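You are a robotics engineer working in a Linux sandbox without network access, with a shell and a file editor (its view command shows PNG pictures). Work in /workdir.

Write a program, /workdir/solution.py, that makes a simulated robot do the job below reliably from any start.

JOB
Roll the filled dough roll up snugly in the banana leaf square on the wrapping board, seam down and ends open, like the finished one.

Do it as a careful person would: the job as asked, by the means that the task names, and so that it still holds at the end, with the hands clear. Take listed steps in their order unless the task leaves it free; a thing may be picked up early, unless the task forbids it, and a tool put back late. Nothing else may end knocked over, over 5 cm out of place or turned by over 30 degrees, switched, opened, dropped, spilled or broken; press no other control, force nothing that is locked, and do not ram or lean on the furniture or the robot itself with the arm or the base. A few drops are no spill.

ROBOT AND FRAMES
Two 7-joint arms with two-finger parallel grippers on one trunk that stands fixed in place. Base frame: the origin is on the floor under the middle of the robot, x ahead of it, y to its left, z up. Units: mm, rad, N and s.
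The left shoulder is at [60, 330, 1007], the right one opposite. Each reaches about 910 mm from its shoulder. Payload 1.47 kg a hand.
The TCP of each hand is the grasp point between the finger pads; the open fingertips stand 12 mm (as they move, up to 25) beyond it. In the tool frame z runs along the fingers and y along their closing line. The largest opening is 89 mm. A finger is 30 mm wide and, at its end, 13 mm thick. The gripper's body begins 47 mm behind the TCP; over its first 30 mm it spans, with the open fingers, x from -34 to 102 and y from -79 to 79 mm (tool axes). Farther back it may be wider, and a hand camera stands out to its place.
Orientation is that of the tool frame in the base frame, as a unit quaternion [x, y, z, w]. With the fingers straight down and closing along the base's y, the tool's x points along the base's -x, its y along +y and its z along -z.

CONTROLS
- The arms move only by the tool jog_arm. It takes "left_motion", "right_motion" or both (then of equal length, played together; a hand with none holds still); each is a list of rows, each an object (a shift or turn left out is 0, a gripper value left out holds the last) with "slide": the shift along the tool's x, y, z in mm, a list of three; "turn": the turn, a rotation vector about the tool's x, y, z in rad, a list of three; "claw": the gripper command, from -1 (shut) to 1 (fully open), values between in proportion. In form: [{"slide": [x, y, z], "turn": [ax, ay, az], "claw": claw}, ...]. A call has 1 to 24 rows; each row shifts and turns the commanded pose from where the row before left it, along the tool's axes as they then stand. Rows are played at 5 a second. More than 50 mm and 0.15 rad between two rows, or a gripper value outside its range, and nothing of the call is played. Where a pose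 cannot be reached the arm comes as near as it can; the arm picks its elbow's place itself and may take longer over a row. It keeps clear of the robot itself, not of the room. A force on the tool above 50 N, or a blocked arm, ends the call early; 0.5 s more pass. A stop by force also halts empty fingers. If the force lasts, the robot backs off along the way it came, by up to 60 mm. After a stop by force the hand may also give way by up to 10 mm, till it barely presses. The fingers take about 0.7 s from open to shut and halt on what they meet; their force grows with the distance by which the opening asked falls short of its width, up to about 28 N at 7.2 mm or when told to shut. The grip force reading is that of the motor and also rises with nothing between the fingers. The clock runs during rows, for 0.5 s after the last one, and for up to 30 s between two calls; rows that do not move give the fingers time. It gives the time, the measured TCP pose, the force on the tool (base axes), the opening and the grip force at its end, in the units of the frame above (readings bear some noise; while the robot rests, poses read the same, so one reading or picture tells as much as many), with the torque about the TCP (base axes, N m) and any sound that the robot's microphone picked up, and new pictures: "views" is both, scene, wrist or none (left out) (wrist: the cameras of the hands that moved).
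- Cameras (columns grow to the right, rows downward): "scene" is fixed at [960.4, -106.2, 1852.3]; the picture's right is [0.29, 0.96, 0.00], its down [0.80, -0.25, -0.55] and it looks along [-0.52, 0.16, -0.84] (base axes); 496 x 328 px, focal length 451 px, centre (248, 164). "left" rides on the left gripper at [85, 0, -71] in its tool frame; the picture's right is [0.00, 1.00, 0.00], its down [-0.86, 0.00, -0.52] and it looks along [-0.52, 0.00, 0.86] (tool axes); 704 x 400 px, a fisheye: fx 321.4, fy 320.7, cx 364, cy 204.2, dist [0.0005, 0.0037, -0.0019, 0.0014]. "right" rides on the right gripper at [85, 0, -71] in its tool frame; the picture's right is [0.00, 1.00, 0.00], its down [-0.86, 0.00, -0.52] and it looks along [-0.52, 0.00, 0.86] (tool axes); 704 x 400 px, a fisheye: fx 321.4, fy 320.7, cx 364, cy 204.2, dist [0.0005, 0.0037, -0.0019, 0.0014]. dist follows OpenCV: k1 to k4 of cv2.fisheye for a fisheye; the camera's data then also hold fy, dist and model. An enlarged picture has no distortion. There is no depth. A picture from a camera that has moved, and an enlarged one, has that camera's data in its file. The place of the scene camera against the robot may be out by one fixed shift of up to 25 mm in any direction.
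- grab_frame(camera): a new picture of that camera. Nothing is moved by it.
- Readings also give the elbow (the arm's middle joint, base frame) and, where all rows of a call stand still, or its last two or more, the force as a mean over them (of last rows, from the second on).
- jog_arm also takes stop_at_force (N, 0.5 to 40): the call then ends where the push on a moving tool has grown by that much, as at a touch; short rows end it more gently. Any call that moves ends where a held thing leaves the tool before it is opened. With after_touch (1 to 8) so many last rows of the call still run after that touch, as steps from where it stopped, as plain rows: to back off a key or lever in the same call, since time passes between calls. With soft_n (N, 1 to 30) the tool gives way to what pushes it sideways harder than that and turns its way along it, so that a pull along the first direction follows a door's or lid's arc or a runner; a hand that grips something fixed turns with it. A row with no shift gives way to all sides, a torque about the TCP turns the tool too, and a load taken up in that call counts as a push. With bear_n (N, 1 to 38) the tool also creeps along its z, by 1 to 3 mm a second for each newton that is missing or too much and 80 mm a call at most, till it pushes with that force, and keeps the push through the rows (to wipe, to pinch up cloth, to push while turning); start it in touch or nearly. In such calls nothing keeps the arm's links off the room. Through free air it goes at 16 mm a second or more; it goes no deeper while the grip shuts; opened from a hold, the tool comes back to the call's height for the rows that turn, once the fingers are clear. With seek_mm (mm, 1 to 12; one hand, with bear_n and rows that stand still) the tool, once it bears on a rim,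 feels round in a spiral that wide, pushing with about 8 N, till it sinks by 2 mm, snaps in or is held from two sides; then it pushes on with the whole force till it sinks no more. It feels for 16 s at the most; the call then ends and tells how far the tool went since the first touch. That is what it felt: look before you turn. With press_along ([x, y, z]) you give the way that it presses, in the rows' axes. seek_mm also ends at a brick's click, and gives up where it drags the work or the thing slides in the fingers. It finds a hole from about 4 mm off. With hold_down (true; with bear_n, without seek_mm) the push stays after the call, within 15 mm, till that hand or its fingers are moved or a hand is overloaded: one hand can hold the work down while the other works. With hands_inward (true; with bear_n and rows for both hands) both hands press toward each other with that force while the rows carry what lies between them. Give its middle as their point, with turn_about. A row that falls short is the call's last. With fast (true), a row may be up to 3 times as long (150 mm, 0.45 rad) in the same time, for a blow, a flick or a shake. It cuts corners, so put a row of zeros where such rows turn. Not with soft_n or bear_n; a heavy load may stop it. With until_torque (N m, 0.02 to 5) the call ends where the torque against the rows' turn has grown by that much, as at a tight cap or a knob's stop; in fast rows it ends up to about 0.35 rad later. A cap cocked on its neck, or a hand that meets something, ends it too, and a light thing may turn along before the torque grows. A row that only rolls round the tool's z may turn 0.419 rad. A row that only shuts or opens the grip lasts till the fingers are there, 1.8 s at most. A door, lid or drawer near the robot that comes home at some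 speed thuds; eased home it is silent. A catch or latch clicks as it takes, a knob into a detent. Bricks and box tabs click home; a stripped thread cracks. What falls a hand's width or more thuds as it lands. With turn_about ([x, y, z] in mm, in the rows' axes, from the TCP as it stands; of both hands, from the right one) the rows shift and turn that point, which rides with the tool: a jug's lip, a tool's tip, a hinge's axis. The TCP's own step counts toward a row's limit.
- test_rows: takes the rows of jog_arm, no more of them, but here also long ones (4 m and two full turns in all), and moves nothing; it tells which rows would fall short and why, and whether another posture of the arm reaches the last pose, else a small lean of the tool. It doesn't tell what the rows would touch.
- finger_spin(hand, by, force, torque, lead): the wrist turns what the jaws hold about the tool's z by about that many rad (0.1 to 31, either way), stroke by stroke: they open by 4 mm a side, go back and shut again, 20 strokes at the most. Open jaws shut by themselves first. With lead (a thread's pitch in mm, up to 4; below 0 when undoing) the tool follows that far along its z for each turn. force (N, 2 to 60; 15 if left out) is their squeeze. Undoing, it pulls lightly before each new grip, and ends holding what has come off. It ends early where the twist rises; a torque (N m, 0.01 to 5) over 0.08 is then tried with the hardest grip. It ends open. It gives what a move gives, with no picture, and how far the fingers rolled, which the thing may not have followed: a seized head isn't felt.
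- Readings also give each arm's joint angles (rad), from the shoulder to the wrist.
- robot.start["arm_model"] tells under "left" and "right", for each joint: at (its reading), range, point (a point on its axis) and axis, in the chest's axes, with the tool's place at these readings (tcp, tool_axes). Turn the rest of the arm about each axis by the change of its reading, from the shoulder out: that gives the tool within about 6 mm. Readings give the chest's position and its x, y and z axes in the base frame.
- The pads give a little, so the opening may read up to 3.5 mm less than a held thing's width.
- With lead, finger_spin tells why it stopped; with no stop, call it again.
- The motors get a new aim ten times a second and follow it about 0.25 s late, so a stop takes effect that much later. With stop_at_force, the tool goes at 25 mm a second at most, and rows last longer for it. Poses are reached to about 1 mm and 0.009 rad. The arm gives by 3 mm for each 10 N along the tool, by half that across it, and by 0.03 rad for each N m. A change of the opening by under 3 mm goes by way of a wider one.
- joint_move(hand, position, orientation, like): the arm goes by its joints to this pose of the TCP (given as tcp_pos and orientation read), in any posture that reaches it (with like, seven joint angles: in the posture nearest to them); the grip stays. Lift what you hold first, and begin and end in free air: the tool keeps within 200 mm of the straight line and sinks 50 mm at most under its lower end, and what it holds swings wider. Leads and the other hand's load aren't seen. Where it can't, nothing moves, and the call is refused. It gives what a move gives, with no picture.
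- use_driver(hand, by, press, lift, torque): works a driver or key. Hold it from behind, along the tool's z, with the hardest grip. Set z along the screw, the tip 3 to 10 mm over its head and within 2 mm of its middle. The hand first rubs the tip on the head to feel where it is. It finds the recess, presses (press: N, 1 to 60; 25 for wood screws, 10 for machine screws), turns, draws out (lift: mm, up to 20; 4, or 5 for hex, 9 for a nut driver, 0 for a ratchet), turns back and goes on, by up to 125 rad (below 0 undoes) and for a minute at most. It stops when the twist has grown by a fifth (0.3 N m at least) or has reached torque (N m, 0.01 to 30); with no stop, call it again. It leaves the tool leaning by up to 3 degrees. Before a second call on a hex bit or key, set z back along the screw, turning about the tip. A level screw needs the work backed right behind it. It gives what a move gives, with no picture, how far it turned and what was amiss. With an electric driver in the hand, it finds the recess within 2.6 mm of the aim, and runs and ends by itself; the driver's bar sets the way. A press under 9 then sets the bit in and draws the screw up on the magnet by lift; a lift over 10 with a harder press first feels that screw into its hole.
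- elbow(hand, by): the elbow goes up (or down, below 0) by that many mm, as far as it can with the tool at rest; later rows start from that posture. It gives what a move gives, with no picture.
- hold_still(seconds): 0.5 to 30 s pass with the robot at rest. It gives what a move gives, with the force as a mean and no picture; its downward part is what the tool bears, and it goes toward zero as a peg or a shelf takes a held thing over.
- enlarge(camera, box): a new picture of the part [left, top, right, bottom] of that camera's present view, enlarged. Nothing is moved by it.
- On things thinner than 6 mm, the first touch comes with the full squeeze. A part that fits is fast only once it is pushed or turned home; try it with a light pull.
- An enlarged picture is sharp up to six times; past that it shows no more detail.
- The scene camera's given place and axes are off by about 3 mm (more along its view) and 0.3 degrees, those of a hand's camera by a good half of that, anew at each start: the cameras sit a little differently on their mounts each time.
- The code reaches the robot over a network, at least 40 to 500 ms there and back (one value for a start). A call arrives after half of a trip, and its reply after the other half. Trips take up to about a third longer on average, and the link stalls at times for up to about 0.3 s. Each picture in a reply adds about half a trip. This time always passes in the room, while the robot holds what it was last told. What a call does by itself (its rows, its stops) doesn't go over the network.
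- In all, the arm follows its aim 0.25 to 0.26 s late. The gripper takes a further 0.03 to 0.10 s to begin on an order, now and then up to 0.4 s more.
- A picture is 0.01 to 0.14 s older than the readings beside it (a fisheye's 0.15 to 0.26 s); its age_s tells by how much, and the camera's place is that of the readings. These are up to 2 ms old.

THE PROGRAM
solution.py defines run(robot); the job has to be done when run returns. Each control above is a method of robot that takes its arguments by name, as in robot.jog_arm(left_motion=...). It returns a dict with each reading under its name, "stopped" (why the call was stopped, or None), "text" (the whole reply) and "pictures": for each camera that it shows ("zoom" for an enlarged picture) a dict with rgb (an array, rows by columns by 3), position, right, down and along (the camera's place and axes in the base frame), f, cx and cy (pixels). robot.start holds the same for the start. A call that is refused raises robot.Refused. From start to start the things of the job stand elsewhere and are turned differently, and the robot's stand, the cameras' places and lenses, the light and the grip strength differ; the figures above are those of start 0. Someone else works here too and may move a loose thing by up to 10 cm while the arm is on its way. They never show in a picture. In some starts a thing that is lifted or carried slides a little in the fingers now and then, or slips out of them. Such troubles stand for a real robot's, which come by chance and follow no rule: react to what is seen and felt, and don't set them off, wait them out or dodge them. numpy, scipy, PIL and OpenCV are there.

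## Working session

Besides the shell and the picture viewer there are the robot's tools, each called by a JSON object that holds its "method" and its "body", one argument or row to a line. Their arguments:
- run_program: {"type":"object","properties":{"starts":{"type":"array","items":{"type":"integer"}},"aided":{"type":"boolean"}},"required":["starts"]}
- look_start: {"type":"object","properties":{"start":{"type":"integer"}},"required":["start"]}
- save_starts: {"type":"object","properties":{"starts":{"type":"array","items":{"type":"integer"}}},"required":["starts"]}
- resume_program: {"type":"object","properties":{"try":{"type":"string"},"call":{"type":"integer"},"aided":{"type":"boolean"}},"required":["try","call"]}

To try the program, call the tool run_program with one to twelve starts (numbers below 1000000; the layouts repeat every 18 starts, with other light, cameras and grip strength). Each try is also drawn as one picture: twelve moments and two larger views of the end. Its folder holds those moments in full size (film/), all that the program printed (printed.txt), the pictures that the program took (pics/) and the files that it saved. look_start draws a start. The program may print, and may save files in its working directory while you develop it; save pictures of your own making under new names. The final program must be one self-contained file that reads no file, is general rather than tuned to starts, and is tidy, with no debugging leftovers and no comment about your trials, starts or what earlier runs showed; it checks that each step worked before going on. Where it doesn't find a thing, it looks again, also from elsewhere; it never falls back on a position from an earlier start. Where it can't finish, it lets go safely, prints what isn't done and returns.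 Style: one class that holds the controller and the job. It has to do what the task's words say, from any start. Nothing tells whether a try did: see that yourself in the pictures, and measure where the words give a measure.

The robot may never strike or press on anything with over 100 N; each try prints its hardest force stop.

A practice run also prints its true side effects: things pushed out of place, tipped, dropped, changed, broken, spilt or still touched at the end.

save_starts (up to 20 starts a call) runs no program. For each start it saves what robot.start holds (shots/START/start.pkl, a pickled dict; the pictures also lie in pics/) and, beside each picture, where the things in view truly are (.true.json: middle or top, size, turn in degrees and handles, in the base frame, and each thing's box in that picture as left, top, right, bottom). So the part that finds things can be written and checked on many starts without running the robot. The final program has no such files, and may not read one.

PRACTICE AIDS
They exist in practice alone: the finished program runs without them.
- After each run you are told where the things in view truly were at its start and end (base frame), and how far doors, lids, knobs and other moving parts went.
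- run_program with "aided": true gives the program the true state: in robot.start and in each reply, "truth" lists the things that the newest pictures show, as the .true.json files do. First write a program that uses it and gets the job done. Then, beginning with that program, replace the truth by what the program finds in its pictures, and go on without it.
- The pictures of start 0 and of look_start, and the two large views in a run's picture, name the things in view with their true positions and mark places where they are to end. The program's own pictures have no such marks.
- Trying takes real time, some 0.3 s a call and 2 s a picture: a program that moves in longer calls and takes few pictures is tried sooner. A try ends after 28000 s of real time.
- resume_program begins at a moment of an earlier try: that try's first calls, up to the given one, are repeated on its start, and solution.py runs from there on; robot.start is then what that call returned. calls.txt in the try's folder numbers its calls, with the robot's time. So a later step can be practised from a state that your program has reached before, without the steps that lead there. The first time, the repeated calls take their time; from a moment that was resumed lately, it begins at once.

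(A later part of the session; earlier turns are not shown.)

```bash
cd /workdir; ls; ls runs | tail -5; cat src/a_head.py; cat src/b_motion.py
```

```text
__pycache__
all_scene.png
build.sh
e1.py
e10.py
e11.py
e12.py
e13.py
e14.py
e15.py
e16.py
e17.py
e18.py
e19.py
e2.py
e20.py
e21.py
e22.py
e23.py
e3.py
e4.py
e5.py
e6.py
e7.py
e8.py
e9.py
exp.sh
kin.py
km.py
lib.py
m.png
m1.png
mont.py
ov.py
pics
post.py
reach.py
runs
rv.py
shots
sm.py
sm2.py
solution.py
src
start0
strip.py
t1.py
tg.py
xp
050_start10
050_start12
050_start3
050_start7
050_start8
"""Rolls the filled dough roll up in the banana leaf square, seam down and ends open.

The work is described in the board's frame: u runs from the board's near edge away from
the robot, v along that edge to the left, z up from the board's top.

1. The dough is laid across the leaf, and the leaf is slid till it overhangs the near edge.
2. The short flap is scooped up and held against the dough, and both are turned half round.
3. The short flap is laid over the dough; the left hand keeps it down.
4. The long flap is scooped up, rolled over the short one and drawn tight.
5. The roll is lifted a little and set down on the free end, which its weight then holds.
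"""
import cv2
import numpy as np
from scipy import ndimage, optimize
from scipy.spatial.transform import Rotation

UP = np.array([0.0, 0.0, 1.0])
COUNTER_Z = 800.0
BOARD_Z = 818.0
BOARD_SIZE = (190.0, 260.0)
LEAF_SIZE = (150.0, 115.0)
DOUGH_SIZE = (26.0, 72.0, 17.0)
SHORT_FLAP = 56.0      # leaf between its near edge and the middle of the dough
OVERHANG = 20.0        # leaf beyond the board's edge, for a finger to get under
ASIDE = -8.0           # the right hand works this far off the middle, to leave the left room
NEAR, MIDDLE, FAR = -1, 0, 1
LEFT_REST = np.array([330.0, 520.0, 1150.0])
LEFT_WAYS = ((130, 100), (170, 140), (220, 200), (280, 160), (150, 220))
WRIST_OVER = (1.0, -0.3, 0.0, 2.9, 1.6, -0.9, 0.9)
RIGHT_POSTURE = (0.5, 0.0, 0.0, 1.9, 0.0, 1.4, -1.5)
PRESS = 1.2
LEFT_POSTURE = (0.2, 0.2, 0.25, 2.5, -0.5, -0.7, -1.4)


class Setback(Exception):
    """A step did not come out as it should."""


def unit(vector):
    return np.asarray(vector, float) / np.linalg.norm(vector)


def heading(angle):
    return np.array([np.cos(angle), np.sin(angle), 0.0])


def wrap(angle, period=2 * np.pi):
    return (angle + period / 2) % period - period / 2


def tool_axes(along, closing):
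    """Orientation with the fingers pointing `along` and closing on the line `closing`."""
    z = unit(along)
    y = unit(closing - z * (closing @ z))
    return np.column_stack([np.cross(y, z), y, z])


def tip_reach(width):
    """How far the fingertips stand beyond the TCP at this opening."""
    return np.sqrt(55.0 ** 2 - (width / 2 - 9.0) ** 2) - 29.0


class LeafRoller:
    def __init__(self, robot):
        self.robot = robot
        self.last = robot.start
        self.rest_axes = self.pose("left")[1]
        self.spin = np.pi / 2          # heading of the right hand's closing line, unwrapped
        self.origin = None             # the board's frame
        self.yaw = None
        self.turned = False            # right hand half a turn round, camera on its right
        self.aside = 0.0               # the v at which the right hand works
        self.left_at_work = False


    # ------------------------------------------------------------------ moving

    def pose(self, hand):
        return (np.array(self.last[hand + "_tcp_pos"], float),
                Rotation.from_quat(self.last[hand + "_orientation"]).as_matrix())

    def rows(self, hand, path, step, turn):
        """The rows that lead from the measured pose through (position, axes, opening) poses."""
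        position, axes = self.pose(hand)
        rows = []
        for goal, goal_axes, width in path:
            twist = Rotation.from_matrix(axes.T @ goal_axes).as_rotvec()
            count = int(max(1, np.ceil(np.linalg.norm(goal - position) / step),
                            np.ceil(np.linalg.norm(twist) / turn)))
            for _ in range(count):
                row = {"slide": (axes.T @ (goal - position) / count).tolist(),
                       "turn": (twist / count).tolist()}
                if width is not None:
                    row["claw"] = float(np.clip(width / 44.5 - 1, -1, 1))
                rows.append(row)
                axes = axes @ Rotation.from_rotvec(twist / count).as_matrix()
            position, axes = goal, goal_axes
        return rows

    def can_reach(self, hand, path):
        reply = self.robot.test_rows(**{hand + "_motion": self.rows(hand, path, 1000.0, 3.0)})
        return "would fall short" not in reply["text"]

    def move(self, hand, path, step=40.0, turn=0.14, wait=1, **options):
        """Goes through the poses; gives the reason of a stop, if there was one."""
        rows = self.rows(hand, path, step, turn) + [{"slide": [0, 0, 0]}] * wait
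        for first in range(0, len(rows), 24):
            self.last = self.robot.jog_arm(**{hand + "_motion": rows[first:first + 24]}, **options)
            if self.last["stopped"]:
                return self.last["stopped"]
        if np.linalg.norm(self.pose(hand)[0] - path[-1][0]) > 12:
            return "out of reach"
        return None

    def go(self, hand, path, settle=False, **options):
        """Like move, for a path that has to be played to its end."""
        stopped = self.move(hand, path, **options)
        if stopped == "out of reach" or settle and not stopped:
            stopped = self.move(hand, path[-1:])
        if stopped:
            raise Setback("the %s hand was stopped: %s" % (hand, stopped))

    def swing(self, hand, goals, posture):
        """Changes the arm's posture, going by its joints to the first goal it finds a way to."""
        for position, axes, _ in goals:
            try:
                self.last = self.robot.joint_move(
                    hand=hand, position=position.tolist(), like=list(posture),
                    orientation=Rotation.from_matrix(axes).as_quat().tolist())
            except self.robot.Refused:
                continue
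            if self.last["stopped"]:
                raise Setback("the %s arm was stopped: %s" % (hand, self.last["stopped"]))
            return
        raise Setback("the %s arm found no way" % hand)

    def upright(self, tips, spin, width):
        """Right-hand path to fingers straight down, closing along the heading `spin`.

        The wrist can't turn round and round, so the way from the last heading is spelled out.
        """
        start = self.pose("right")[0]
        goal = tips + UP * tip_reach(width)
        count = int(abs(spin - self.spin) / 1.2) + 1
        path = [(start + (goal - start) * share,
                 tool_axes(-UP, heading(self.spin + (spin - self.spin) * share)), width)
                for share in np.linspace(0, 1, count + 1)[1:]]
        self.spin = spin
        return path

    # ------------------------------------------------------------------ the board's frame

    def direction(self, u, v, z):
        return u * heading(self.yaw) + v * heading(self.yaw + np.pi / 2) + z * UP

    def point(self, u, v, z):
        return self.origin + self.direction(u, v, z)

    def local(self, point):
        offset = np.asarray(point, float) - self.origin
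        return np.array([offset @ heading(self.yaw), offset @ heading(self.yaw + np.pi / 2),
                         offset[2]])

    def finger(self, side, u, z, lean, width):
        """Right-hand pose with the inner tip edge of one finger (or their middle) at u, z.

        The fingers close along u; a positive lean tilts the hand toward the robot, in degrees.
        """
        lean = np.radians(lean)
        along = self.direction(np.sin(lean), 0, -np.cos(lean))
        across = self.direction(np.cos(lean), 0, np.sin(lean))
        position = (self.point(u, self.aside, z) - side * across * width / 2
                    - along * tip_reach(width))
        return position, tool_axes(along, -across if self.turned else across), width

    def stroke(self, side, points, pace=3.0):
        """Poses that lead a fingertip slowly through (u, z, lean, opening) points."""
        points = np.array(points, float)
        path = []
        for start, goal in zip(points, points[1:]):
            du, dz, dlean, dwidth = np.abs(goal - start)
            count = int(np.ceil(max(np.hypot(du, dz), dlean / 1.5, dwidth / 2, 0.1) / pace))
            path += [self.finger(side, *(start + (goal - start) * (i + 1) / count))
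                     for i in range(count)]
        return path

    def trace(self, side, points, pace=3.0):
        """Plays a stroke piece by piece, each from the measured pose, so errors don't add up."""
        for piece in zip(points, points[1:]):
            self.go("right", self.stroke(side, piece, pace), wait=0)

    def left_finger(self, u, v, z):
        """Left-hand pose, shut and reaching in from the left, its lower tip edge at u, v, z."""
        slant = np.radians(60)
        along = self.direction(0, -np.sin(slant), -np.cos(slant))
        across = self.direction(0, -np.cos(slant), np.sin(slant))
        return self.point(u, v, z) + 7 * across - along * tip_reach(0), tool_axes(along, -across), 0
```

```bash
cd /workdir; cat src/d_job.py; cat src/x_aided.py; cat src/x_var.py; cat tg.py
```

```text
    # ------------------------------------------------------------------ laying out

    def holding(self, asked):
        return (self.last["right_grip_width"] > asked + 1.0
                and self.last["right_gripper_force"] > 2.5)

    def carry(self, path, asked, **options):
        """Moves with something in the right hand; tells whether it is still there."""
        for goal in path:
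            for _ in range(3):
                stopped = self.move("right", [goal], **options)
                if not self.holding(asked):
                    return False
                if not stopped:
                    break
            else:
                raise Setback("the right hand was stopped: %s" % stopped)
        return True

    def nearest_spin(self, angle):
        """Of the two headings of a closing line, the one that suits the right wrist."""
        middle = self.yaw - np.radians(50)
        return middle + wrap(angle - middle, np.pi)

    def pick_dough(self):
        centre, angle = self.locate_dough()
        spin = self.nearest_spin(angle)
        self.go("right", self.upright(centre + UP * 16, spin, 44), step=20, settle=True)
        self.go("right", self.upright(centre - UP * 3, spin, 44), step=5)
        self.go("right", self.upright(centre - UP * 3, spin, 30)
                + self.upright(centre - UP * 3, spin, 22), wait=2)
        lifted = np.array([centre[0], centre[1], BOARD_Z + 40])
        return self.holding(22) and self.carry(self.upright(lifted, spin, 22), 22, step=15)

    def lay_dough(self):
        """Brings the dough to its place on the leaf; tells whether it got there in the hand."""
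        for _ in range(3):
            edge, angle = self.leaf
            place = edge + SHORT_FLAP * heading(angle)
            if not self.carry(self.upright(place + UP * 40, angle, 22), 22, step=25):
                return False
            self.look_at_leaf()
            if np.linalg.norm(self.leaf[0] - edge) < 10:
                break
        edge, angle = self.leaf
        place = edge + SHORT_FLAP * heading(angle)
        if not self.carry(self.upright(place + UP * 16, angle, 22), 22, step=10):
            return False
        self.move("right", self.upright(place + UP * 5.5, angle, 22), step=3, wait=1)
        self.go("right", self.upright(place + UP * 5.5, angle, 36), wait=2)
        self.go("right", self.upright(place + UP * 45, angle, 36), step=15)
        return True

    def slide_leaf(self, edge_u):
        """Two fingertips draw the leaf square to the board, with its near edge at edge_u."""
        edge, angle = self.leaf
        reach = SHORT_FLAP + 40
        start = edge + reach * heading(angle)
        goal = self.point(reach + edge_u, np.clip(self.local(edge)[1], -15, 15), 0)
        self.go("right", self.upright(start + UP * 45, angle - np.pi / 2, 60), step=30)
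        self.go("right", self.upright(start + UP * 6, self.spin, 60), step=15, settle=True)
        if not self.move("right", self.upright(start - UP * 5, self.spin, 60), step=1,
                         stop_at_force=2):
            raise Setback("the fingertips did not find the board")
        goal[2] = self.pose("right")[0][2] - tip_reach(60)
        self.go("right", self.upright(goal, self.yaw - np.pi / 2, 60), step=4, turn=0.05, wait=1,
                bear_n=2.5)
        self.go("right", self.upright(goal + UP * 45, self.spin, 60), step=10)

    def lay_out(self):
        """Ends with the dough across the overhanging leaf; gives the dough's u."""
        for _ in range(12):
            dough = self.survey()
            edge, angle = self.leaf
            if dough is not None:
                offset = dough[0] - edge
                flap, aside = offset @ heading(angle), offset @ heading(angle + np.pi / 2)
                skew = np.degrees(wrap(dough[1] - angle, np.pi))
            overhangs = self.local(edge)[0] < -5
            slack = 1.5 if overhangs else 0.0
            if (dough is None or abs(flap - SHORT_FLAP) > 2.5 + slack or abs(aside) > 4 + slack
                    or abs(skew) > 3 + slack):
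                if overhangs:
                    self.slide_leaf(20)      # without the dough's weight it would slip off
                elif not (self.pick_dough() and self.lay_dough()):
                    print("The dough is not in the hand; looking for it again.")
                    position, axes = self.pose("right")
                    self.go("right", [(position + UP * 50, axes, 44)], step=20)
            elif (abs(self.local(edge)[0] + OVERHANG) > 3 or abs(self.local(edge)[1]) > 30
                  or abs(angle - self.yaw) > np.radians(1.5)):
                self.slide_leaf(-OVERHANG)
            else:
                self.origin = self.point(0, self.local(dough[0])[1], 0)
                return self.local(dough[0])[0]
        raise Setback("the dough and the leaf could not be laid out")

    # ------------------------------------------------------------------ rolling

    def scoop(self, width):
        """Puts the near finger under the overhanging flap and lifts it over the board's edge."""
        self.go("right", [self.finger(NEAR, -35, 60, 40, width),
                          self.finger(NEAR, -33, 10, 55, width)], step=20)
        self.go("right", [self.finger(NEAR, -31, -8.5, 55, width)], step=6, settle=True)
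        self.trace(NEAR, [(-31, -8.5, 55, width), (-6, -8.5, 55, width), (-4, 7, 55, width)])

    def half_turn(self, u, z, width):
        """Path that turns the right hand round on the spot, one way or back."""
        self.turned = not self.turned
        return self.upright(self.point(u, 0, z), self.yaw - np.pi * self.turned, width)

    def raise_short_flap(self, c):
        """Holds the short flap against the dough and turns both; gives the dough's new u."""
        self.scoop(70)
        self.trace(NEAR, [(-4, 7, 55, 70), (c - 21, 9, 55, 70), (c - 17, 6.5, 30, 60),
                          (c - 15, 5, 0, 45), (c - 13.5, 5, 0, 27), (c - 11, 5, 0, 22.5)])
        if not self.holding(22):
            raise Setback("the fingers missed the dough")
        self.note("clamped")
        goal = LEAF_SIZE[0] - SHORT_FLAP - OVERHANG
        held = (self.carry([self.finger(MIDDLE, c, 7, 0, 22),
                            self.finger(MIDDLE, goal - 20, 7, 0, 22)], 22, step=8)
                and self.carry(self.half_turn(goal - 20, 7, 22), 22)
                and self.carry([self.finger(MIDDLE, goal, 7, 0, 22)], 22, step=6))
        if not held:
            raise Setback("the dough slipped from the fingers")
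        self.move("right", [self.finger(MIDDLE, goal, 5, 0, 22)])
        self.note("turned")
        return goal

    def fold_short_flap(self, c):
        """Lays the short flap over the dough and leaves the left hand keeping it there."""
        self.go("right", self.stroke(FAR, [(c + 11, 5, 0, 22), (c + 15, 5, 0, 40),
                                           (c + 17, 6, 0, 70)]))
        self.note("opened")
        c = self.dough_u()
        self.go("right", self.stroke(FAR, [(c + 18, 6, 0, 70), (c + 19, 17, 0, 70)]), wait=0)
        self.aside = ASIDE
        self.go("right", [self.finger(FAR, c + 19, 19, 0, 70)], step=4, wait=0)
        self.trace(FAR, [(c + 19, 19, 0, 70), (c + 13, 24, 0, 70), (c + 3, 23, 0, 70),
                         (c - 5, 20.5, 0, 70)])
        self.bring_left(c + 10)
        self.press_left(c + 10, 19, 0.5)
        self.go("right", [self.finger(FAR, c - 4, 60, 0, 70)], step=10)
        self.note("kept")
        return c

    def press_left(self, u, v, ease):
        """Lowers the left fingertips till they touch the top of the roll, then eases them off."""
        self.go("left", [self.left_finger(u, v, 45)], step=15, settle=True)
        self.go("left", [self.left_finger(u, v, 24)], step=5, wait=0)
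        self.move("left", [self.left_finger(u, v, 15)], step=0.7, wait=0, stop_at_force=1.2)
        position, axes = self.pose("left")
        self.go("left", [(position + UP * ease, axes, 0)], wait=0)
        print('   left z', (position - self.left_finger(u, v, 0)[0])[2].round(1), self.last['left_ft_force'])

    def roll_long_flap(self, c):
        """Rolls the long flap over the short one, while the left hand gives way to it."""
        self.go("right", [self.finger(NEAR, -35, 90, 10, 80)])
        if not self.can_reach("right", [self.finger(NEAR, -33, 10, 55, 80),
                                        self.finger(NEAR, -31, -8.5, 55, 80)]):
            self.swing("right", [self.finger(NEAR, -35, 90, 40, 80)], WRIST_OVER)
        self.scoop(80)
        self.trace(NEAR, [(-4, 7, 55, 80), (c - 48, 9, 55, 80), (c - 38, 19, 45, 80),
                          (c - 26, 27, 30, 80), (c - 16, 26, 20, 80), (c - 10, 21, 15, 80)])
        self.note("over")
        self.go("left", [self.left_finger(c + 12, 34, 20)], step=5, wait=0)
        self.trace(NEAR, [(c - 10, 21, 15, 80), (c - 4, 20, 5, 80)])
        self.note("on")
        self.go("left", [self.left_finger(c + 16, 62, 24), self.left_finger(c + 25, 95, 50)],
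                step=8)
        self.rest_left()
        self.note("let")

    def draw_tight(self, c):
        """The near fingertip rests on the long flap and draws it over the short one."""
        self.trace(NEAR, [(c - 4, 20, 5, 80), (c - 2, 20.5, 0, 80)])
        self.move("right", [self.finger(NEAR, c - 2, 14, 0, 80)], step=0.6, wait=0,
                  stop_at_force=PRESS)
        z = (self.pose("right")[0] - self.finger(NEAR, c - 2, 0, 0, 80)[0])[2]
        self.note("pinned")
        self.trace(NEAR, [(c - 2, z, 0, 80), (c + 12, z, 0, 80)], pace=1.5)
        self.note("drawn")
        return self.dough_u()

    def grip_roll(self, c):
        """While the left hand keeps the top down, the right one wraps the far side and grips."""
        self.bring_left(c)
        self.press_left(c, 21, 0)
        self.go("right", [self.finger(NEAR, c + 8, 45, 0, 80), self.finger(FAR, c + 23, 40, 0, 50)],
                step=10)
        self.go("right", [self.finger(FAR, c + 23, 22, 0, 50)], step=6, settle=True)
        self.note("plate")
        self.move("right", self.stroke(FAR, [(c + 23, 22, 0, 50), (c + 22, 15, 0, 50), (c + 19, 9.5, 0, 44),
                                             (c + 14.5, 6.5, 0, 32), (c + 11, 6, 0, 22)]), wait=2)
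        if not self.holding(22):
            raise Setback("the fingers missed the roll")
        self.go("left", [self.left_finger(c, 75, 50)], step=20, wait=0)
        if not self.carry([self.finger(MIDDLE, c, 45, 0, 22)], 22, step=10):
            raise Setback("the roll slipped from the fingers")
        self.rest_left()
        self.note("gripped")

    def set_on_seam(self, c):
        """The board's edge sweeps the free end under the roll, which is then set down on it."""
        def to(*places, step):
            if not self.carry([self.finger(MIDDLE, u, z, 0, 22) for u, z in places], 22, step=step):
                raise Setback("the roll slipped from the fingers")
        to((-50, 45), step=15)
        to((-48, 24), step=6)
        self.note("hanging")
        to((-28, 13), (-12, 10), step=4)
        self.note("trailing")
        to((15, 9), (c, 8), (c + 2, 6), step=5)
        self.note("down")
        self.go("right", [self.finger(MIDDLE, c + 2, 6, 0, 30), self.finger(MIDDLE, c + 2, 6, 0, 46)],
                wait=3)
        self.go("right", [self.finger(MIDDLE, c + 2, 70, 0, 46)], step=8)
        self.note("end")

    def bring_left(self, u):
        self.go("left", [self.pose("left") + (0,)])
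        self.swing("left", [self.left_finger(u, v, z) for v, z in LEFT_WAYS], LEFT_POSTURE)
        self.go("left", [self.left_finger(u, 130, 100)], step=25, wait=0)
        self.left_at_work = True

    def rest_left(self):
        if self.left_at_work:
            u = self.local(self.pose("left")[0])[0]
            self.go("left", [self.left_finger(u, 130, 100)], step=20)
            self.swing("left", [(LEFT_REST, self.rest_axes, 0)], self.rest_posture)
            self.left_at_work = False

    def work(self):
        self.go("left", [(LEFT_REST, self.rest_axes, None)])
        self.rest_posture = self.last["left_joint angles"]
        self.find_board()
        edge, angle = self.leaf
        self.swing("right", self.upright(edge + 60 * heading(angle) + UP * 190, self.yaw, 89)[-1:],
                   RIGHT_POSTURE)
        c = self.lay_out()
        c = self.raise_short_flap(c)
        c = self.fold_short_flap(c)
        self.roll_long_flap(c)
        c = self.draw_tight(c)
        self.grip_roll(c)
        self.set_on_seam(c)
import pickle
from PIL import Image
class Dev(LeafRoller):
    k=0; side=False; quiet=('clamped','turned','opened','over','on','trailing','round','low','handed','hanging','down','behind','met','plate')
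    def truth(self,cam='right',tag=None):
        r=self.robot.grab_frame(camera=cam); T={t['name']:t for t in r.get('truth') or []}
        self.pic=r['pictures'][cam]; self.T=T
        if tag:
            pickle.dump(dict(pic=self.pic,truth=T,origin=self.origin,yaw=self.yaw,tcp=self.pose('right'),w=self.last['right_grip_width']),open('k%02d_%s.pkl'%(self.k,tag),'wb')); self.k+=1
        return T
    def holding(self,asked):
        h=super().holding(asked)
        if not h or self.last['stopped']: print('   hold?',h,asked,self.last['right_grip_width'],self.last['right_gripper_force'],self.last['stopped'],'t',self.last['clock'])
        return h
    def move(self,hand,path,**k):
        r=super().move(hand,path,**k)
        if r=='out of reach': print('   REACH',hand,(self.pose(hand)[0]-path[-1][0]).round(),self.last[hand+'_joint angles'],'')
        return r
    def dough_u(self):
        if 'filled dough roll' in self.T: self.c=self.local(self.T['filled dough roll']['centre'])[0]
        return self.c
    def setboard(self,b):
        a=wrap(np.radians(b['yaw'])+np.pi/2-0.4,np.pi)+0.4; self.yaw=a; self.origin=np.array([*b['centre'][:2],818.])-95*heading(a)
    def setleaf(self,t):
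        c=np.array(t['corners'],float); e=max([c[1]-c[0]+c[2]-c[3],c[2]-c[1]+c[3]-c[0]],key=np.linalg.norm); a=self.yaw+wrap(np.arctan2(e[1],e[0])-self.yaw,np.pi)
        m=c.mean(0); m[2]=818; self.leaf=(m-75*heading(a),a)
    def find_board(self):
        T={t['name']:t for t in self.robot.start['truth']}; self.T0=T
        c=np.array(T['banana leaf square']['corners'],float); e=max([c[1]-c[0],c[2]-c[1]],key=np.linalg.norm); self.yaw=wrap(np.arctan2(e[1],e[0])-0.4,np.pi)+0.4
        self.setleaf(T['banana leaf square']); self.dough=np.array(T['filled dough roll']['centre'])
    def look_at_leaf(self):
        self.setleaf(self.truth(tag='carry')['banana leaf square'])
    def survey(self):
        edge,a=self.leaf
        self.turned=False
        self.go('right',self.upright(edge+60*heading(a)+UP*100,self.yaw,89),wait=2)
        T=self.truth(tag='survey'); self.setboard(T['wrapping board']); self.setleaf(T['banana leaf square'])
        d=T.get('filled dough roll')
        if d: self.dough=np.array(d['centre'])
        if d and d['centre'][2]>822:
            print('survey leaf',self.local(self.leaf[0]).round(1),round(np.degrees(self.leaf[1]-self.yaw),1),'dough',self.local(d['centre']).round(1),round(np.degrees(wrap(np.radians(d['yaw']+90)-self.yaw,np.pi))))
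            return np.array(d['centre']),np.radians(d['yaw']+90)
    def locate_dough(self):
        spin=self.spin
        for i in range(2):
            self.go('right',self.upright(np.array([*self.dough[:2],818+70.]),spin,70),wait=2)
            d=self.truth(tag='dough')['filled dough roll']; self.dough=np.array(d['centre']); spin=self.nearest_spin(np.radians(d['yaw']+90))
        return self.dough,np.radians(d['yaw']+90)
    def note(self,tag):
        T=self.truth(tag=tag); t=T.get('banana leaf square'); d=T.get('filled dough roll'); s='%-8s t%3d '%(tag,self.last['clock'])
        if t: s+=' '.join('(%.0f %.0f %.0f)'%tuple(p) for p in sorted([self.local(c) for c in t['corners']],key=lambda p:(p[1]>0,p[0])))+' top %d'%(t['top_z']-818)
        if d: s+=' | D %s y%d t%d'%(self.local(d['centre']).round(1),np.degrees(wrap(np.radians(d['yaw']+90)-self.yaw,np.pi)).round(),d['tilt'])
        B=np.column_stack([heading(self.yaw),heading(self.yaw+np.pi/2),UP])
        if tag in self.quiet: s=None
        if s: print(s,'| tip',(self.local(self.pose('right')[0]+self.pose('right')[1][:,2]*tip_reach(self.last['right_grip_width'])+(self.pose('right')[1][:,1]*(1 if self.turned else -1))*self.last['right_grip_width']/2)).round(1),'w',self.last['right_grip_width'],'Fz',self.last['right_ft_force'][2],self.last['left_ft_force'][2],flush=True)
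        if self.side:
            p=self.local(self.pose('right')[0]); self.snap(tag,*((p[0]+5,p[2]-25) if tag in ('gripped','hanging','trailing') else (self.c+8,35,80) if tag in ('creased','behind','taco') else (self.c+5,22)))
    def bring_left(self,u):
        p,R=self.pose('left'); self.go('left',[(p+UP*110*self.side,R,0)]); self.side=False; super().bring_left(u)
    def rest_left(self):
        u=self.local(self.pose('left')[0])[0]
        self.go("left", [self.left_finger(u, 130, 100)], step=20); self.watch()
    def watch(self):
        R=tool_axes(self.direction(0,-np.cos(.6),-np.sin(.6)),self.direction(1,0,0)); p=self.point(60,290,30)-R@np.array([85,0,-71.])
        try:
            self.swing('left',[(p+UP*100,R,0)],(0.134,-0.492,0.185,2.883,-1.185,-0.487,-2.215)); self.go('left',[(p,R,89)],step=25,wait=3); self.side=True
            self.eye=self.robot.grab_frame(camera='left')['pictures']['left']
        except Exception as e: print('no side view',e)
    def snap(self,tag,u=85,z=22,rad=55):
        cam=self.eye; d=self.point(u,0,z)-cam['position']; x,y,zz=d@cam['right'],d@cam['down'],d@cam['along']; r=np.hypot(x,y)+1e-9; t=np.arctan2(r,zz)
        px,py=cam['cx']+cam['f']*t*x/r,cam['cy']+cam['f']*t*y/r; R=rad*cam['f']/np.linalg.norm(d)
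        pic=self.robot.enlarge(camera='left',box=[int(px-R),int(py-.7*R),int(px+R),int(py+.7*R)])['pictures']['zoom']
        Image.fromarray(np.ascontiguousarray(pic['rgb'][::-1,::-1])).save('s%02d_%s.png'%(self.k,tag))
STARTS={0: [399.4, 233.8, 1108.1], 1: [400.5, 231.6, 1058.7], 2: [380.4, 92.9, 1138.3], 3: [369.1, 131.0, 1133.1], 4: [345.4, 184.3, 1109.8], 5: [370.3, 126.8, 1095.7], 6: [361.0, 151.5, 1101.9], 7: [428.5, 174.2, 1067.5], 8: [362.5, 148.1, 1140.3], 9: [446.1, 123.9, 1044.5], 10: [381.2, 90.5, 1134.7], 11: [434.0, 160.7, 1054.6], 12: [495.8, 269.7, 1041.8], 13: [381.4, 88.7, 1091.1], 14: [400.2, 232.7, 1100.0], 15: [457.8, 68.3, 1135.2], 16: [411.8, 211.2, 1043.3], 17: [332.7, 206.5, 1148.4]}
def run(robot):
    n=min(STARTS,key=lambda k:np.linalg.norm(np.array(STARTS[k])-robot.start['left_tcp_pos'])); globals().update(VARIANTS.get(n,{})); print('variant',VARIANTS.get(n))
    d=Dev(robot)
    try: d.work()
    except Setback as e: print('SETBACK',e); d.note('fail')
VARIANTS={s:dict(SHORT_FLAP=a,PRESS=f) for s,(a,f) in {1:(54,1.2),3:(57,1.2),12:(60,1.2),10:(55,2),7:(57,2),8:(60,2)}.items()}
import glob,sys
from PIL import Image,ImageDraw
runs=sorted(glob.glob('/workdir/runs/'+sys.argv[1])) if ',' not in sys.argv[1] else sum([sorted(glob.glob('/workdir/runs/'+p)) for p in sys.argv[1].split(',')],[])
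tags=sys.argv[2].split(','); w=min(400,1680//len(tags)); h=int(w*.62); runs=[r for r in runs if glob.glob(r+'/s[0-9]*.png')]
M=Image.new('RGB',(w*len(tags),h*len(runs)))
for y,r in enumerate(runs):
    for x,t in enumerate(tags):
        f=sorted(glob.glob('%s/s*_%s.png'%(r,t)))
        if not f: continue
        i=Image.open(f[-1]).convert('RGB'); i=i.crop((0,int(i.height*.18),i.width,int(i.height*.8))).resize((w,h),Image.LANCZOS); ImageDraw.Draw(i).text((3,3),f[-1].split('runs/')[1][:-4],fill=(255,0,255)); M.paste(i,(x*w,y*h))
M.save('/workdir/m.png')
```

```bash
cd /workdir; python3 tg.py '050*' let,drawn,gripped,hanging,trailing,down,end
```

```text
(no output)
```

View /workdir/m.png

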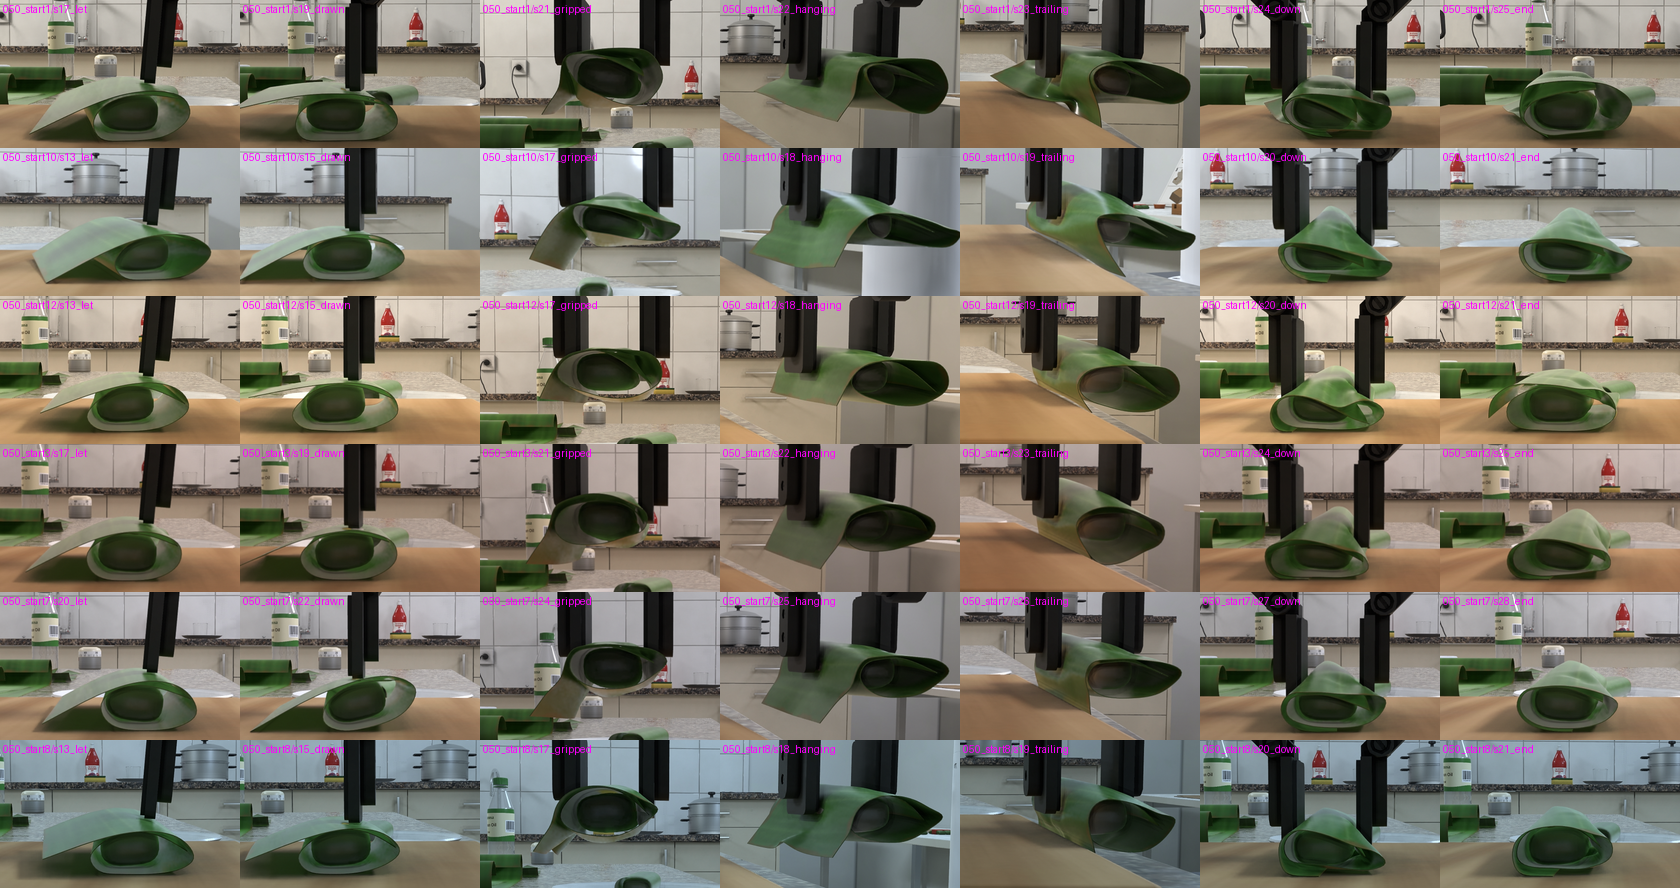

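```bash
cd /workdir; sed -n '/def fold_short_flap/,/def set_on_seam/p' xp/d_job_047.py; ls runs/047_start*/ | grep '^s[0-9]' | sed 's/s[0-9]*_//' | sort | uniq -c
```

```text
    def fold_short_flap(self, c):
        """Lays the short flap over the dough and leaves the left hand keeping it there."""
        self.go("right", self.stroke(FAR, [(c + 11, 5, 0, 22), (c + 15, 5, 0, 40),
                                           (c + 17, 6, 0, 70)]))
        self.note("opened")
        c = self.dough_u()
        self.go("right", self.stroke(FAR, [(c + 18, 6, 0, 70), (c + 19, 17, 0, 70)])
                + [self.finger(FAR, c + 19, 18, 0, 70, ASIDE / 2)])
        self.trace(FAR, [(c + 19, 19, 0, 70), (c + 13, 24, 0, 70), (c + 3, 23, 0, 70),
                         (c - 5, 20.5, 0, 70)], ASIDE)
        self.bring_left(c + 10)
        self.go("left", [self.left_finger(c + 10, 19, 42)], step=15, settle=True)
        self.go("left", [self.left_finger(c + 10, 19, 19.5)], step=4)
        self.go("right", [self.finger(FAR, c - 4, 60, 0, 70, ASIDE)], step=10)
        self.note("kept")
        return c

    def roll_long_flap(self, c):
        """Rolls the long flap over the short one, while the left hand gives way to it."""
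        self.go("right", [self.finger(NEAR, -35, 90, 10, 80)])
        if not self.can_reach("right", [self.finger(NEAR, -33, 10, 55, 80),
                                        self.finger(NEAR, -31, -8.5, 55, 80)]):
            self.swing("right", [self.finger(NEAR, -35, 90, 40, 80)], WRIST_OVER)
        self.scoop(80)
        self.trace(NEAR, [(-4, 7, 55, 80), (c - 48, 9, 55, 80), (c - 38, 19, 45, 80),
                          (c - 26, 27, 30, 80), (c - 16, 26, 20, 80), (c - 11, 21, 20, 80)])
        self.note("over")
        self.go("left", [self.left_finger(c + 12, 40, 19.5)], step=5, wait=0)
        self.trace(NEAR, [(c - 11, 21, 20, 80), (c - 5, 21, 15, 80)])
        self.note("on")
        self.go("left", [self.left_finger(c + 16, 62, 24), self.left_finger(c + 25, 95, 50)],
                step=8)
        self.rest_left()
        self.note("let")

    def grip_roll(self, c):
        """The far finger takes the flap over and draws it tight; the roll ends in the jaws."""
        self.trace(NEAR, [(c - 5, 21, 15, 80), (c - 4, 23, 30, 50), (c - 4, 23, 30, 3),
                          (c - 4, 21, 0, 3)])
        self.trace(FAR, [(c - 1, 21, 0, 3), (c - 1, 22, -6, 3)])
        self.move("right", [self.finger(FAR, c - 1, 14, -6, 3)], step=0.6, wait=0, stop_at_force=1.2)
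        self.note("pinned")
        z = self.local(self.pose("right")[0])[2] - tip_reach(3)
        self.trace(FAR, [(c - 1, z, -6, 3), (c - 1, z, -6, 36)])
        self.note("handed")
        self.trace(FAR, [(c - 1, z, -6, 36), (c + 2, 21, 0, 38), (c + 3, 21, 22, 38)])
        self.note("low")
        self.trace(NEAR, [(c - 32.2, 6.8, 22, 38), (c - 14.5, 6.5, 33, 27)], pace=2.0)
        self.note("squashed")
        self.trace(NEAR, [(c - 14.5, 6.5, 33, 27), (c - 14, 6.5, 27, 30), (c - 14, 6.5, 18, 33),
                          (c - 14, 6.5, 9, 32), (c - 14, 6.5, 0, 31)], pace=2.0)
        self.note("round")
        self.trace(NEAR, [(c - 14, 6.5, 0, 31), (c - 11.5, 6.5, 0, 23)], pace=2.0)
        if not self.holding(23):
            raise Setback("the fingers missed the roll")
        self.note("gripped")

    def set_on_seam(self, c):
      5 down.png
      5 end.png
      1 fail.png
      6 gripped.png
      6 handed.png
      6 hanging.png
      6 let.png
      6 low.png
      6 pinned.png
      6 round.png
      6 squashed.png
      6 trailing.png
```

```bash
cd /workdir; python3 tg.py '047*' let,handed,low,squashed,round,gripped,end
```

```text
(no output)
```

View /workdir/m.png

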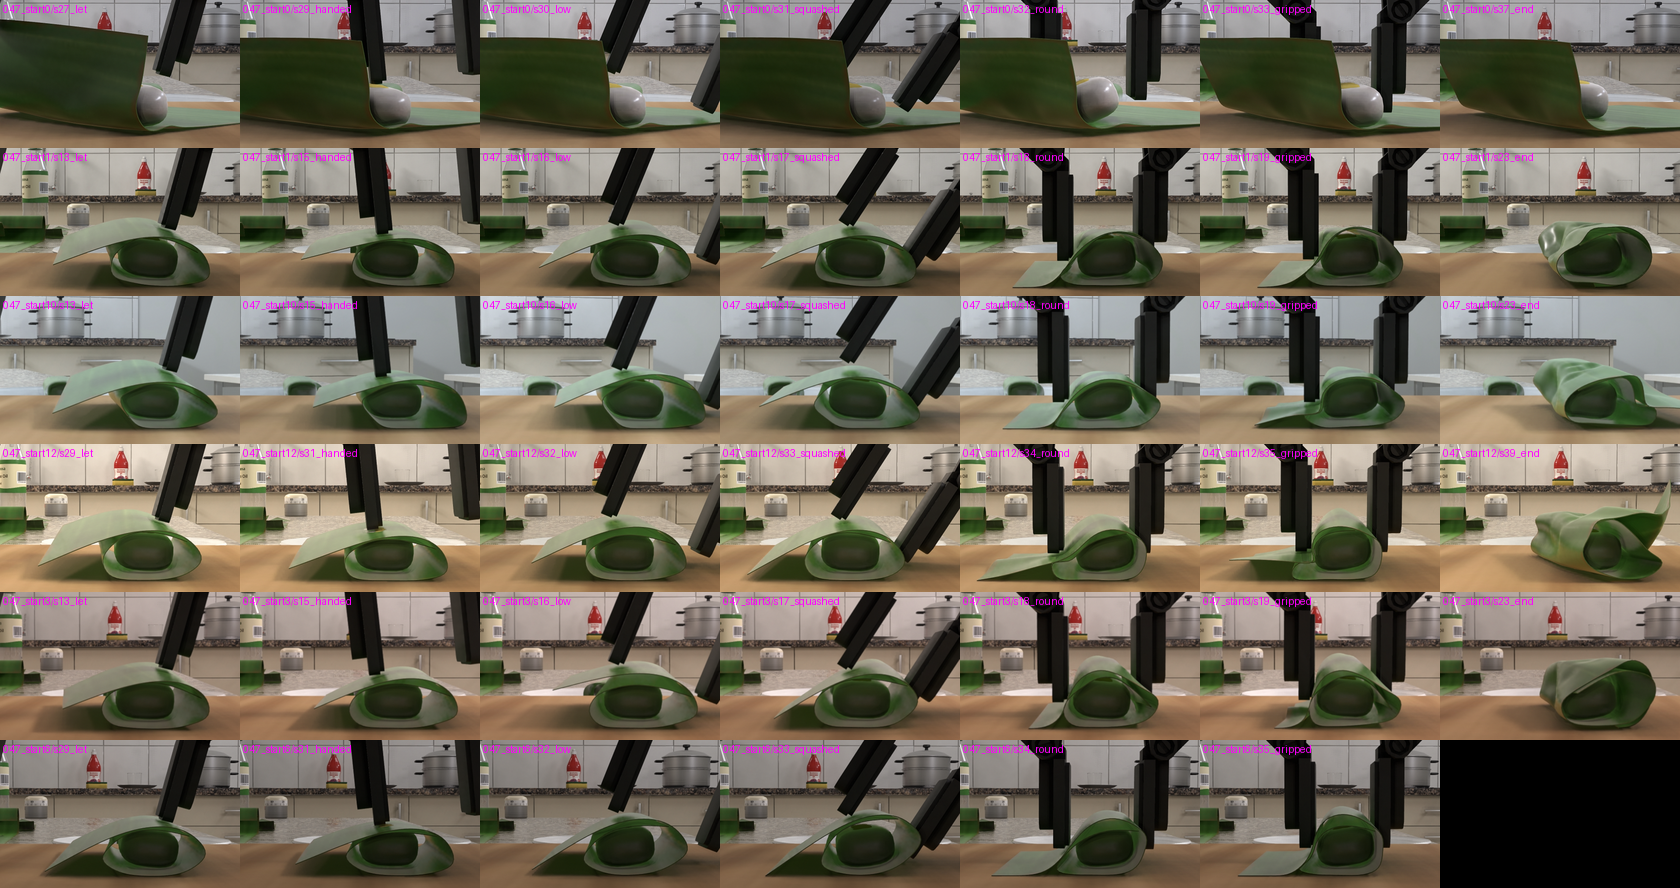

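```bash
cd /workdir; sed -n '/def raise_short_flap/,/def set_on_seam/p' xp/d_job_049.py; sed -n '/def work/,$p' xp/d_job_049.py; ls runs/049_start*/ | grep '^s[0-9]' | sed 's/s[0-9]*_//' | sort | uniq -c; ls runs/049_start*/ -d
```

```text
    def raise_short_flap(self, c):
        """Holds the short flap against the dough and turns both; gives the dough's new u."""
        self.scoop(70)
        self.trace(NEAR, [(-4, 7, 55, 70), (c - 21, 9, 55, 70), (c - 17, 6.5, 30, 60),
                          (c - 15, 5, 0, 45), (c - 13.5, 5, 0, 27), (c - 11, 5, 0, 22.5)])
        if not self.holding(22):
            raise Setback("the fingers missed the dough")
        self.note("clamped")
        goal = LEAF_SIZE[0] - SHORT_FLAP - OVERHANG
        held = (self.carry([self.finger(MIDDLE, c, 7, 0, 22),
                            self.finger(MIDDLE, goal - 20, 7, 0, 22)], 22, step=8)
                and self.carry(self.half_turn(goal - 20, 7, 22), 22)
                and self.carry([self.finger(MIDDLE, goal, 7, 0, 22)], 22, step=6))
        if not held:
            raise Setback("the dough slipped from the fingers")
        self.move("right", [self.finger(MIDDLE, goal, 5, 0, 22)])
        self.last = self.robot.hold_still(seconds=8)
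        self.note("turned")
        self.go("right", [self.finger(MIDDLE, goal, 5, 0, 30), self.finger(MIDDLE, goal, 5, 0, 50)],
                wait=2)
        self.go("right", [self.finger(MIDDLE, goal, 80, 0, 50)], step=10)
        self.go("right", self.half_turn(goal - 20, 90, 88))
        self.note("creased")
        return self.dough_u()

    def pin(self, side, u, lean, width):
        """Lowers one fingertip till it rests on the roll; gives its height."""
        self.move("right", [self.finger(side, u, 14, lean, width)], step=0.6, wait=0,
                  stop_at_force=1.2)
        sunk = self.pose("right")[0] - self.finger(side, u, 0, lean, width)[0]
        return sunk[2]

    def fold_flaps(self, c):
        """The far finger lays the short flap over the dough, the near one the long flap on it."""
        self.scoop(88)
        self.trace(NEAR, [(-4, 7, 55, 88), (c - 48, 9, 55, 88), (c - 32, 10, 35, 88),
                          (c - 26, 9, 0, 88)])
        self.note("behind")
        self.trace(NEAR, [(c - 26, 9, 0, 88), (c - 22, 7, 0, 50), (c - 13, 7, 0, 26)])
        self.note("taco")
        self.trace(FAR, [(c + 13, 7, 0, 26), (c + 15, 7, 0, 38), (c + 16, 17, 0, 46),
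                         (c + 12, 23, 0, 48), (c + 5, 22, 0, 42), (c + 1, 20, 0, 36)])
        self.note("folded")
        self.trace(FAR, [(c + 1, 20, 0, 36), (c + 1, 20, -8, 22), (c + 1, 19.5, -8, 10)], pace=2)
        self.note("met")
        self.trace(NEAR, [(c - 9, 21, -8, 10), (c - 8, 20, 8, 10)])
        z = self.pin(NEAR, c - 8, 8, 10)
        self.trace(NEAR, [(c - 8, z, 8, 10), (c - 8, z, 25, 40), (c - 8, z, 25, 80)])
        self.note("let")
        self.trace(NEAR, [(c - 8, z, 25, 80), (c - 7, 20, 20, 80), (c + 4, 20, 10, 80)], pace=2)
        self.note("wiped")

    def grip_roll(self, c):
        """While the left hand keeps the top down, the right one wraps the far side and grips."""
        self.bring_left(c)
        self.go("left", [self.left_finger(c, 27, 45)], step=15, settle=True)
        self.go("left", [self.left_finger(c, 27, 24)], step=5, wait=0)
        self.move("left", [self.left_finger(c, 27, 14)], step=0.7, wait=0, stop_at_force=1.2)
        self.go("right", [self.finger(NEAR, c + 4, 45, 0, 80), self.finger(FAR, c + 23, 40, 0, 50)],
                step=10)
        self.go("right", [self.finger(FAR, c + 23, 22, 0, 50)], step=6, settle=True)
        self.note("plate")
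        self.move("right", self.stroke(FAR, [(c + 23, 22, 0, 50), (c + 22, 15, 0, 50), (c + 19, 9.5, 0, 44),
                                             (c + 14.5, 6.5, 0, 32), (c + 11, 6, 0, 22)]), wait=2)
        if not self.holding(22):
            raise Setback("the fingers missed the roll")
        self.go("left", [self.left_finger(c, 75, 50)], step=20, wait=0)
        if not self.carry([self.finger(MIDDLE, c, 45, 0, 22)], 22, step=10):
            raise Setback("the roll slipped from the fingers")
        self.rest_left()
        self.note("gripped")

    def set_on_seam(self, c):
    def work(self):
        self.go("left", [(LEFT_REST, self.rest_axes, None)])
        self.rest_posture = self.last["left_joint angles"]
        self.find_board()
        edge, angle = self.leaf
        self.swing("right", self.upright(edge + 60 * heading(angle) + UP * 190, self.yaw, 89)[-1:],
                   RIGHT_POSTURE)
        c = self.lay_out()
        c = self.raise_short_flap(c)
        self.fold_flaps(c)
        self.grip_roll(c)
        self.set_on_seam(c)
      6 behind.png
      6 clamped.png
      6 creased.png
      6 folded.png
      6 let.png
      6 met.png
      6 taco.png
      6 turned.png
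      6 wiped.png
runs/049_start1/
runs/049_start10/
runs/049_start12/
runs/049_start3/
runs/049_start7/
runs/049_start8/
```

```bash
cd /workdir; python3 tg.py '049*' creased,behind,taco,folded,met,let,wiped
```

```text
(no output)
```

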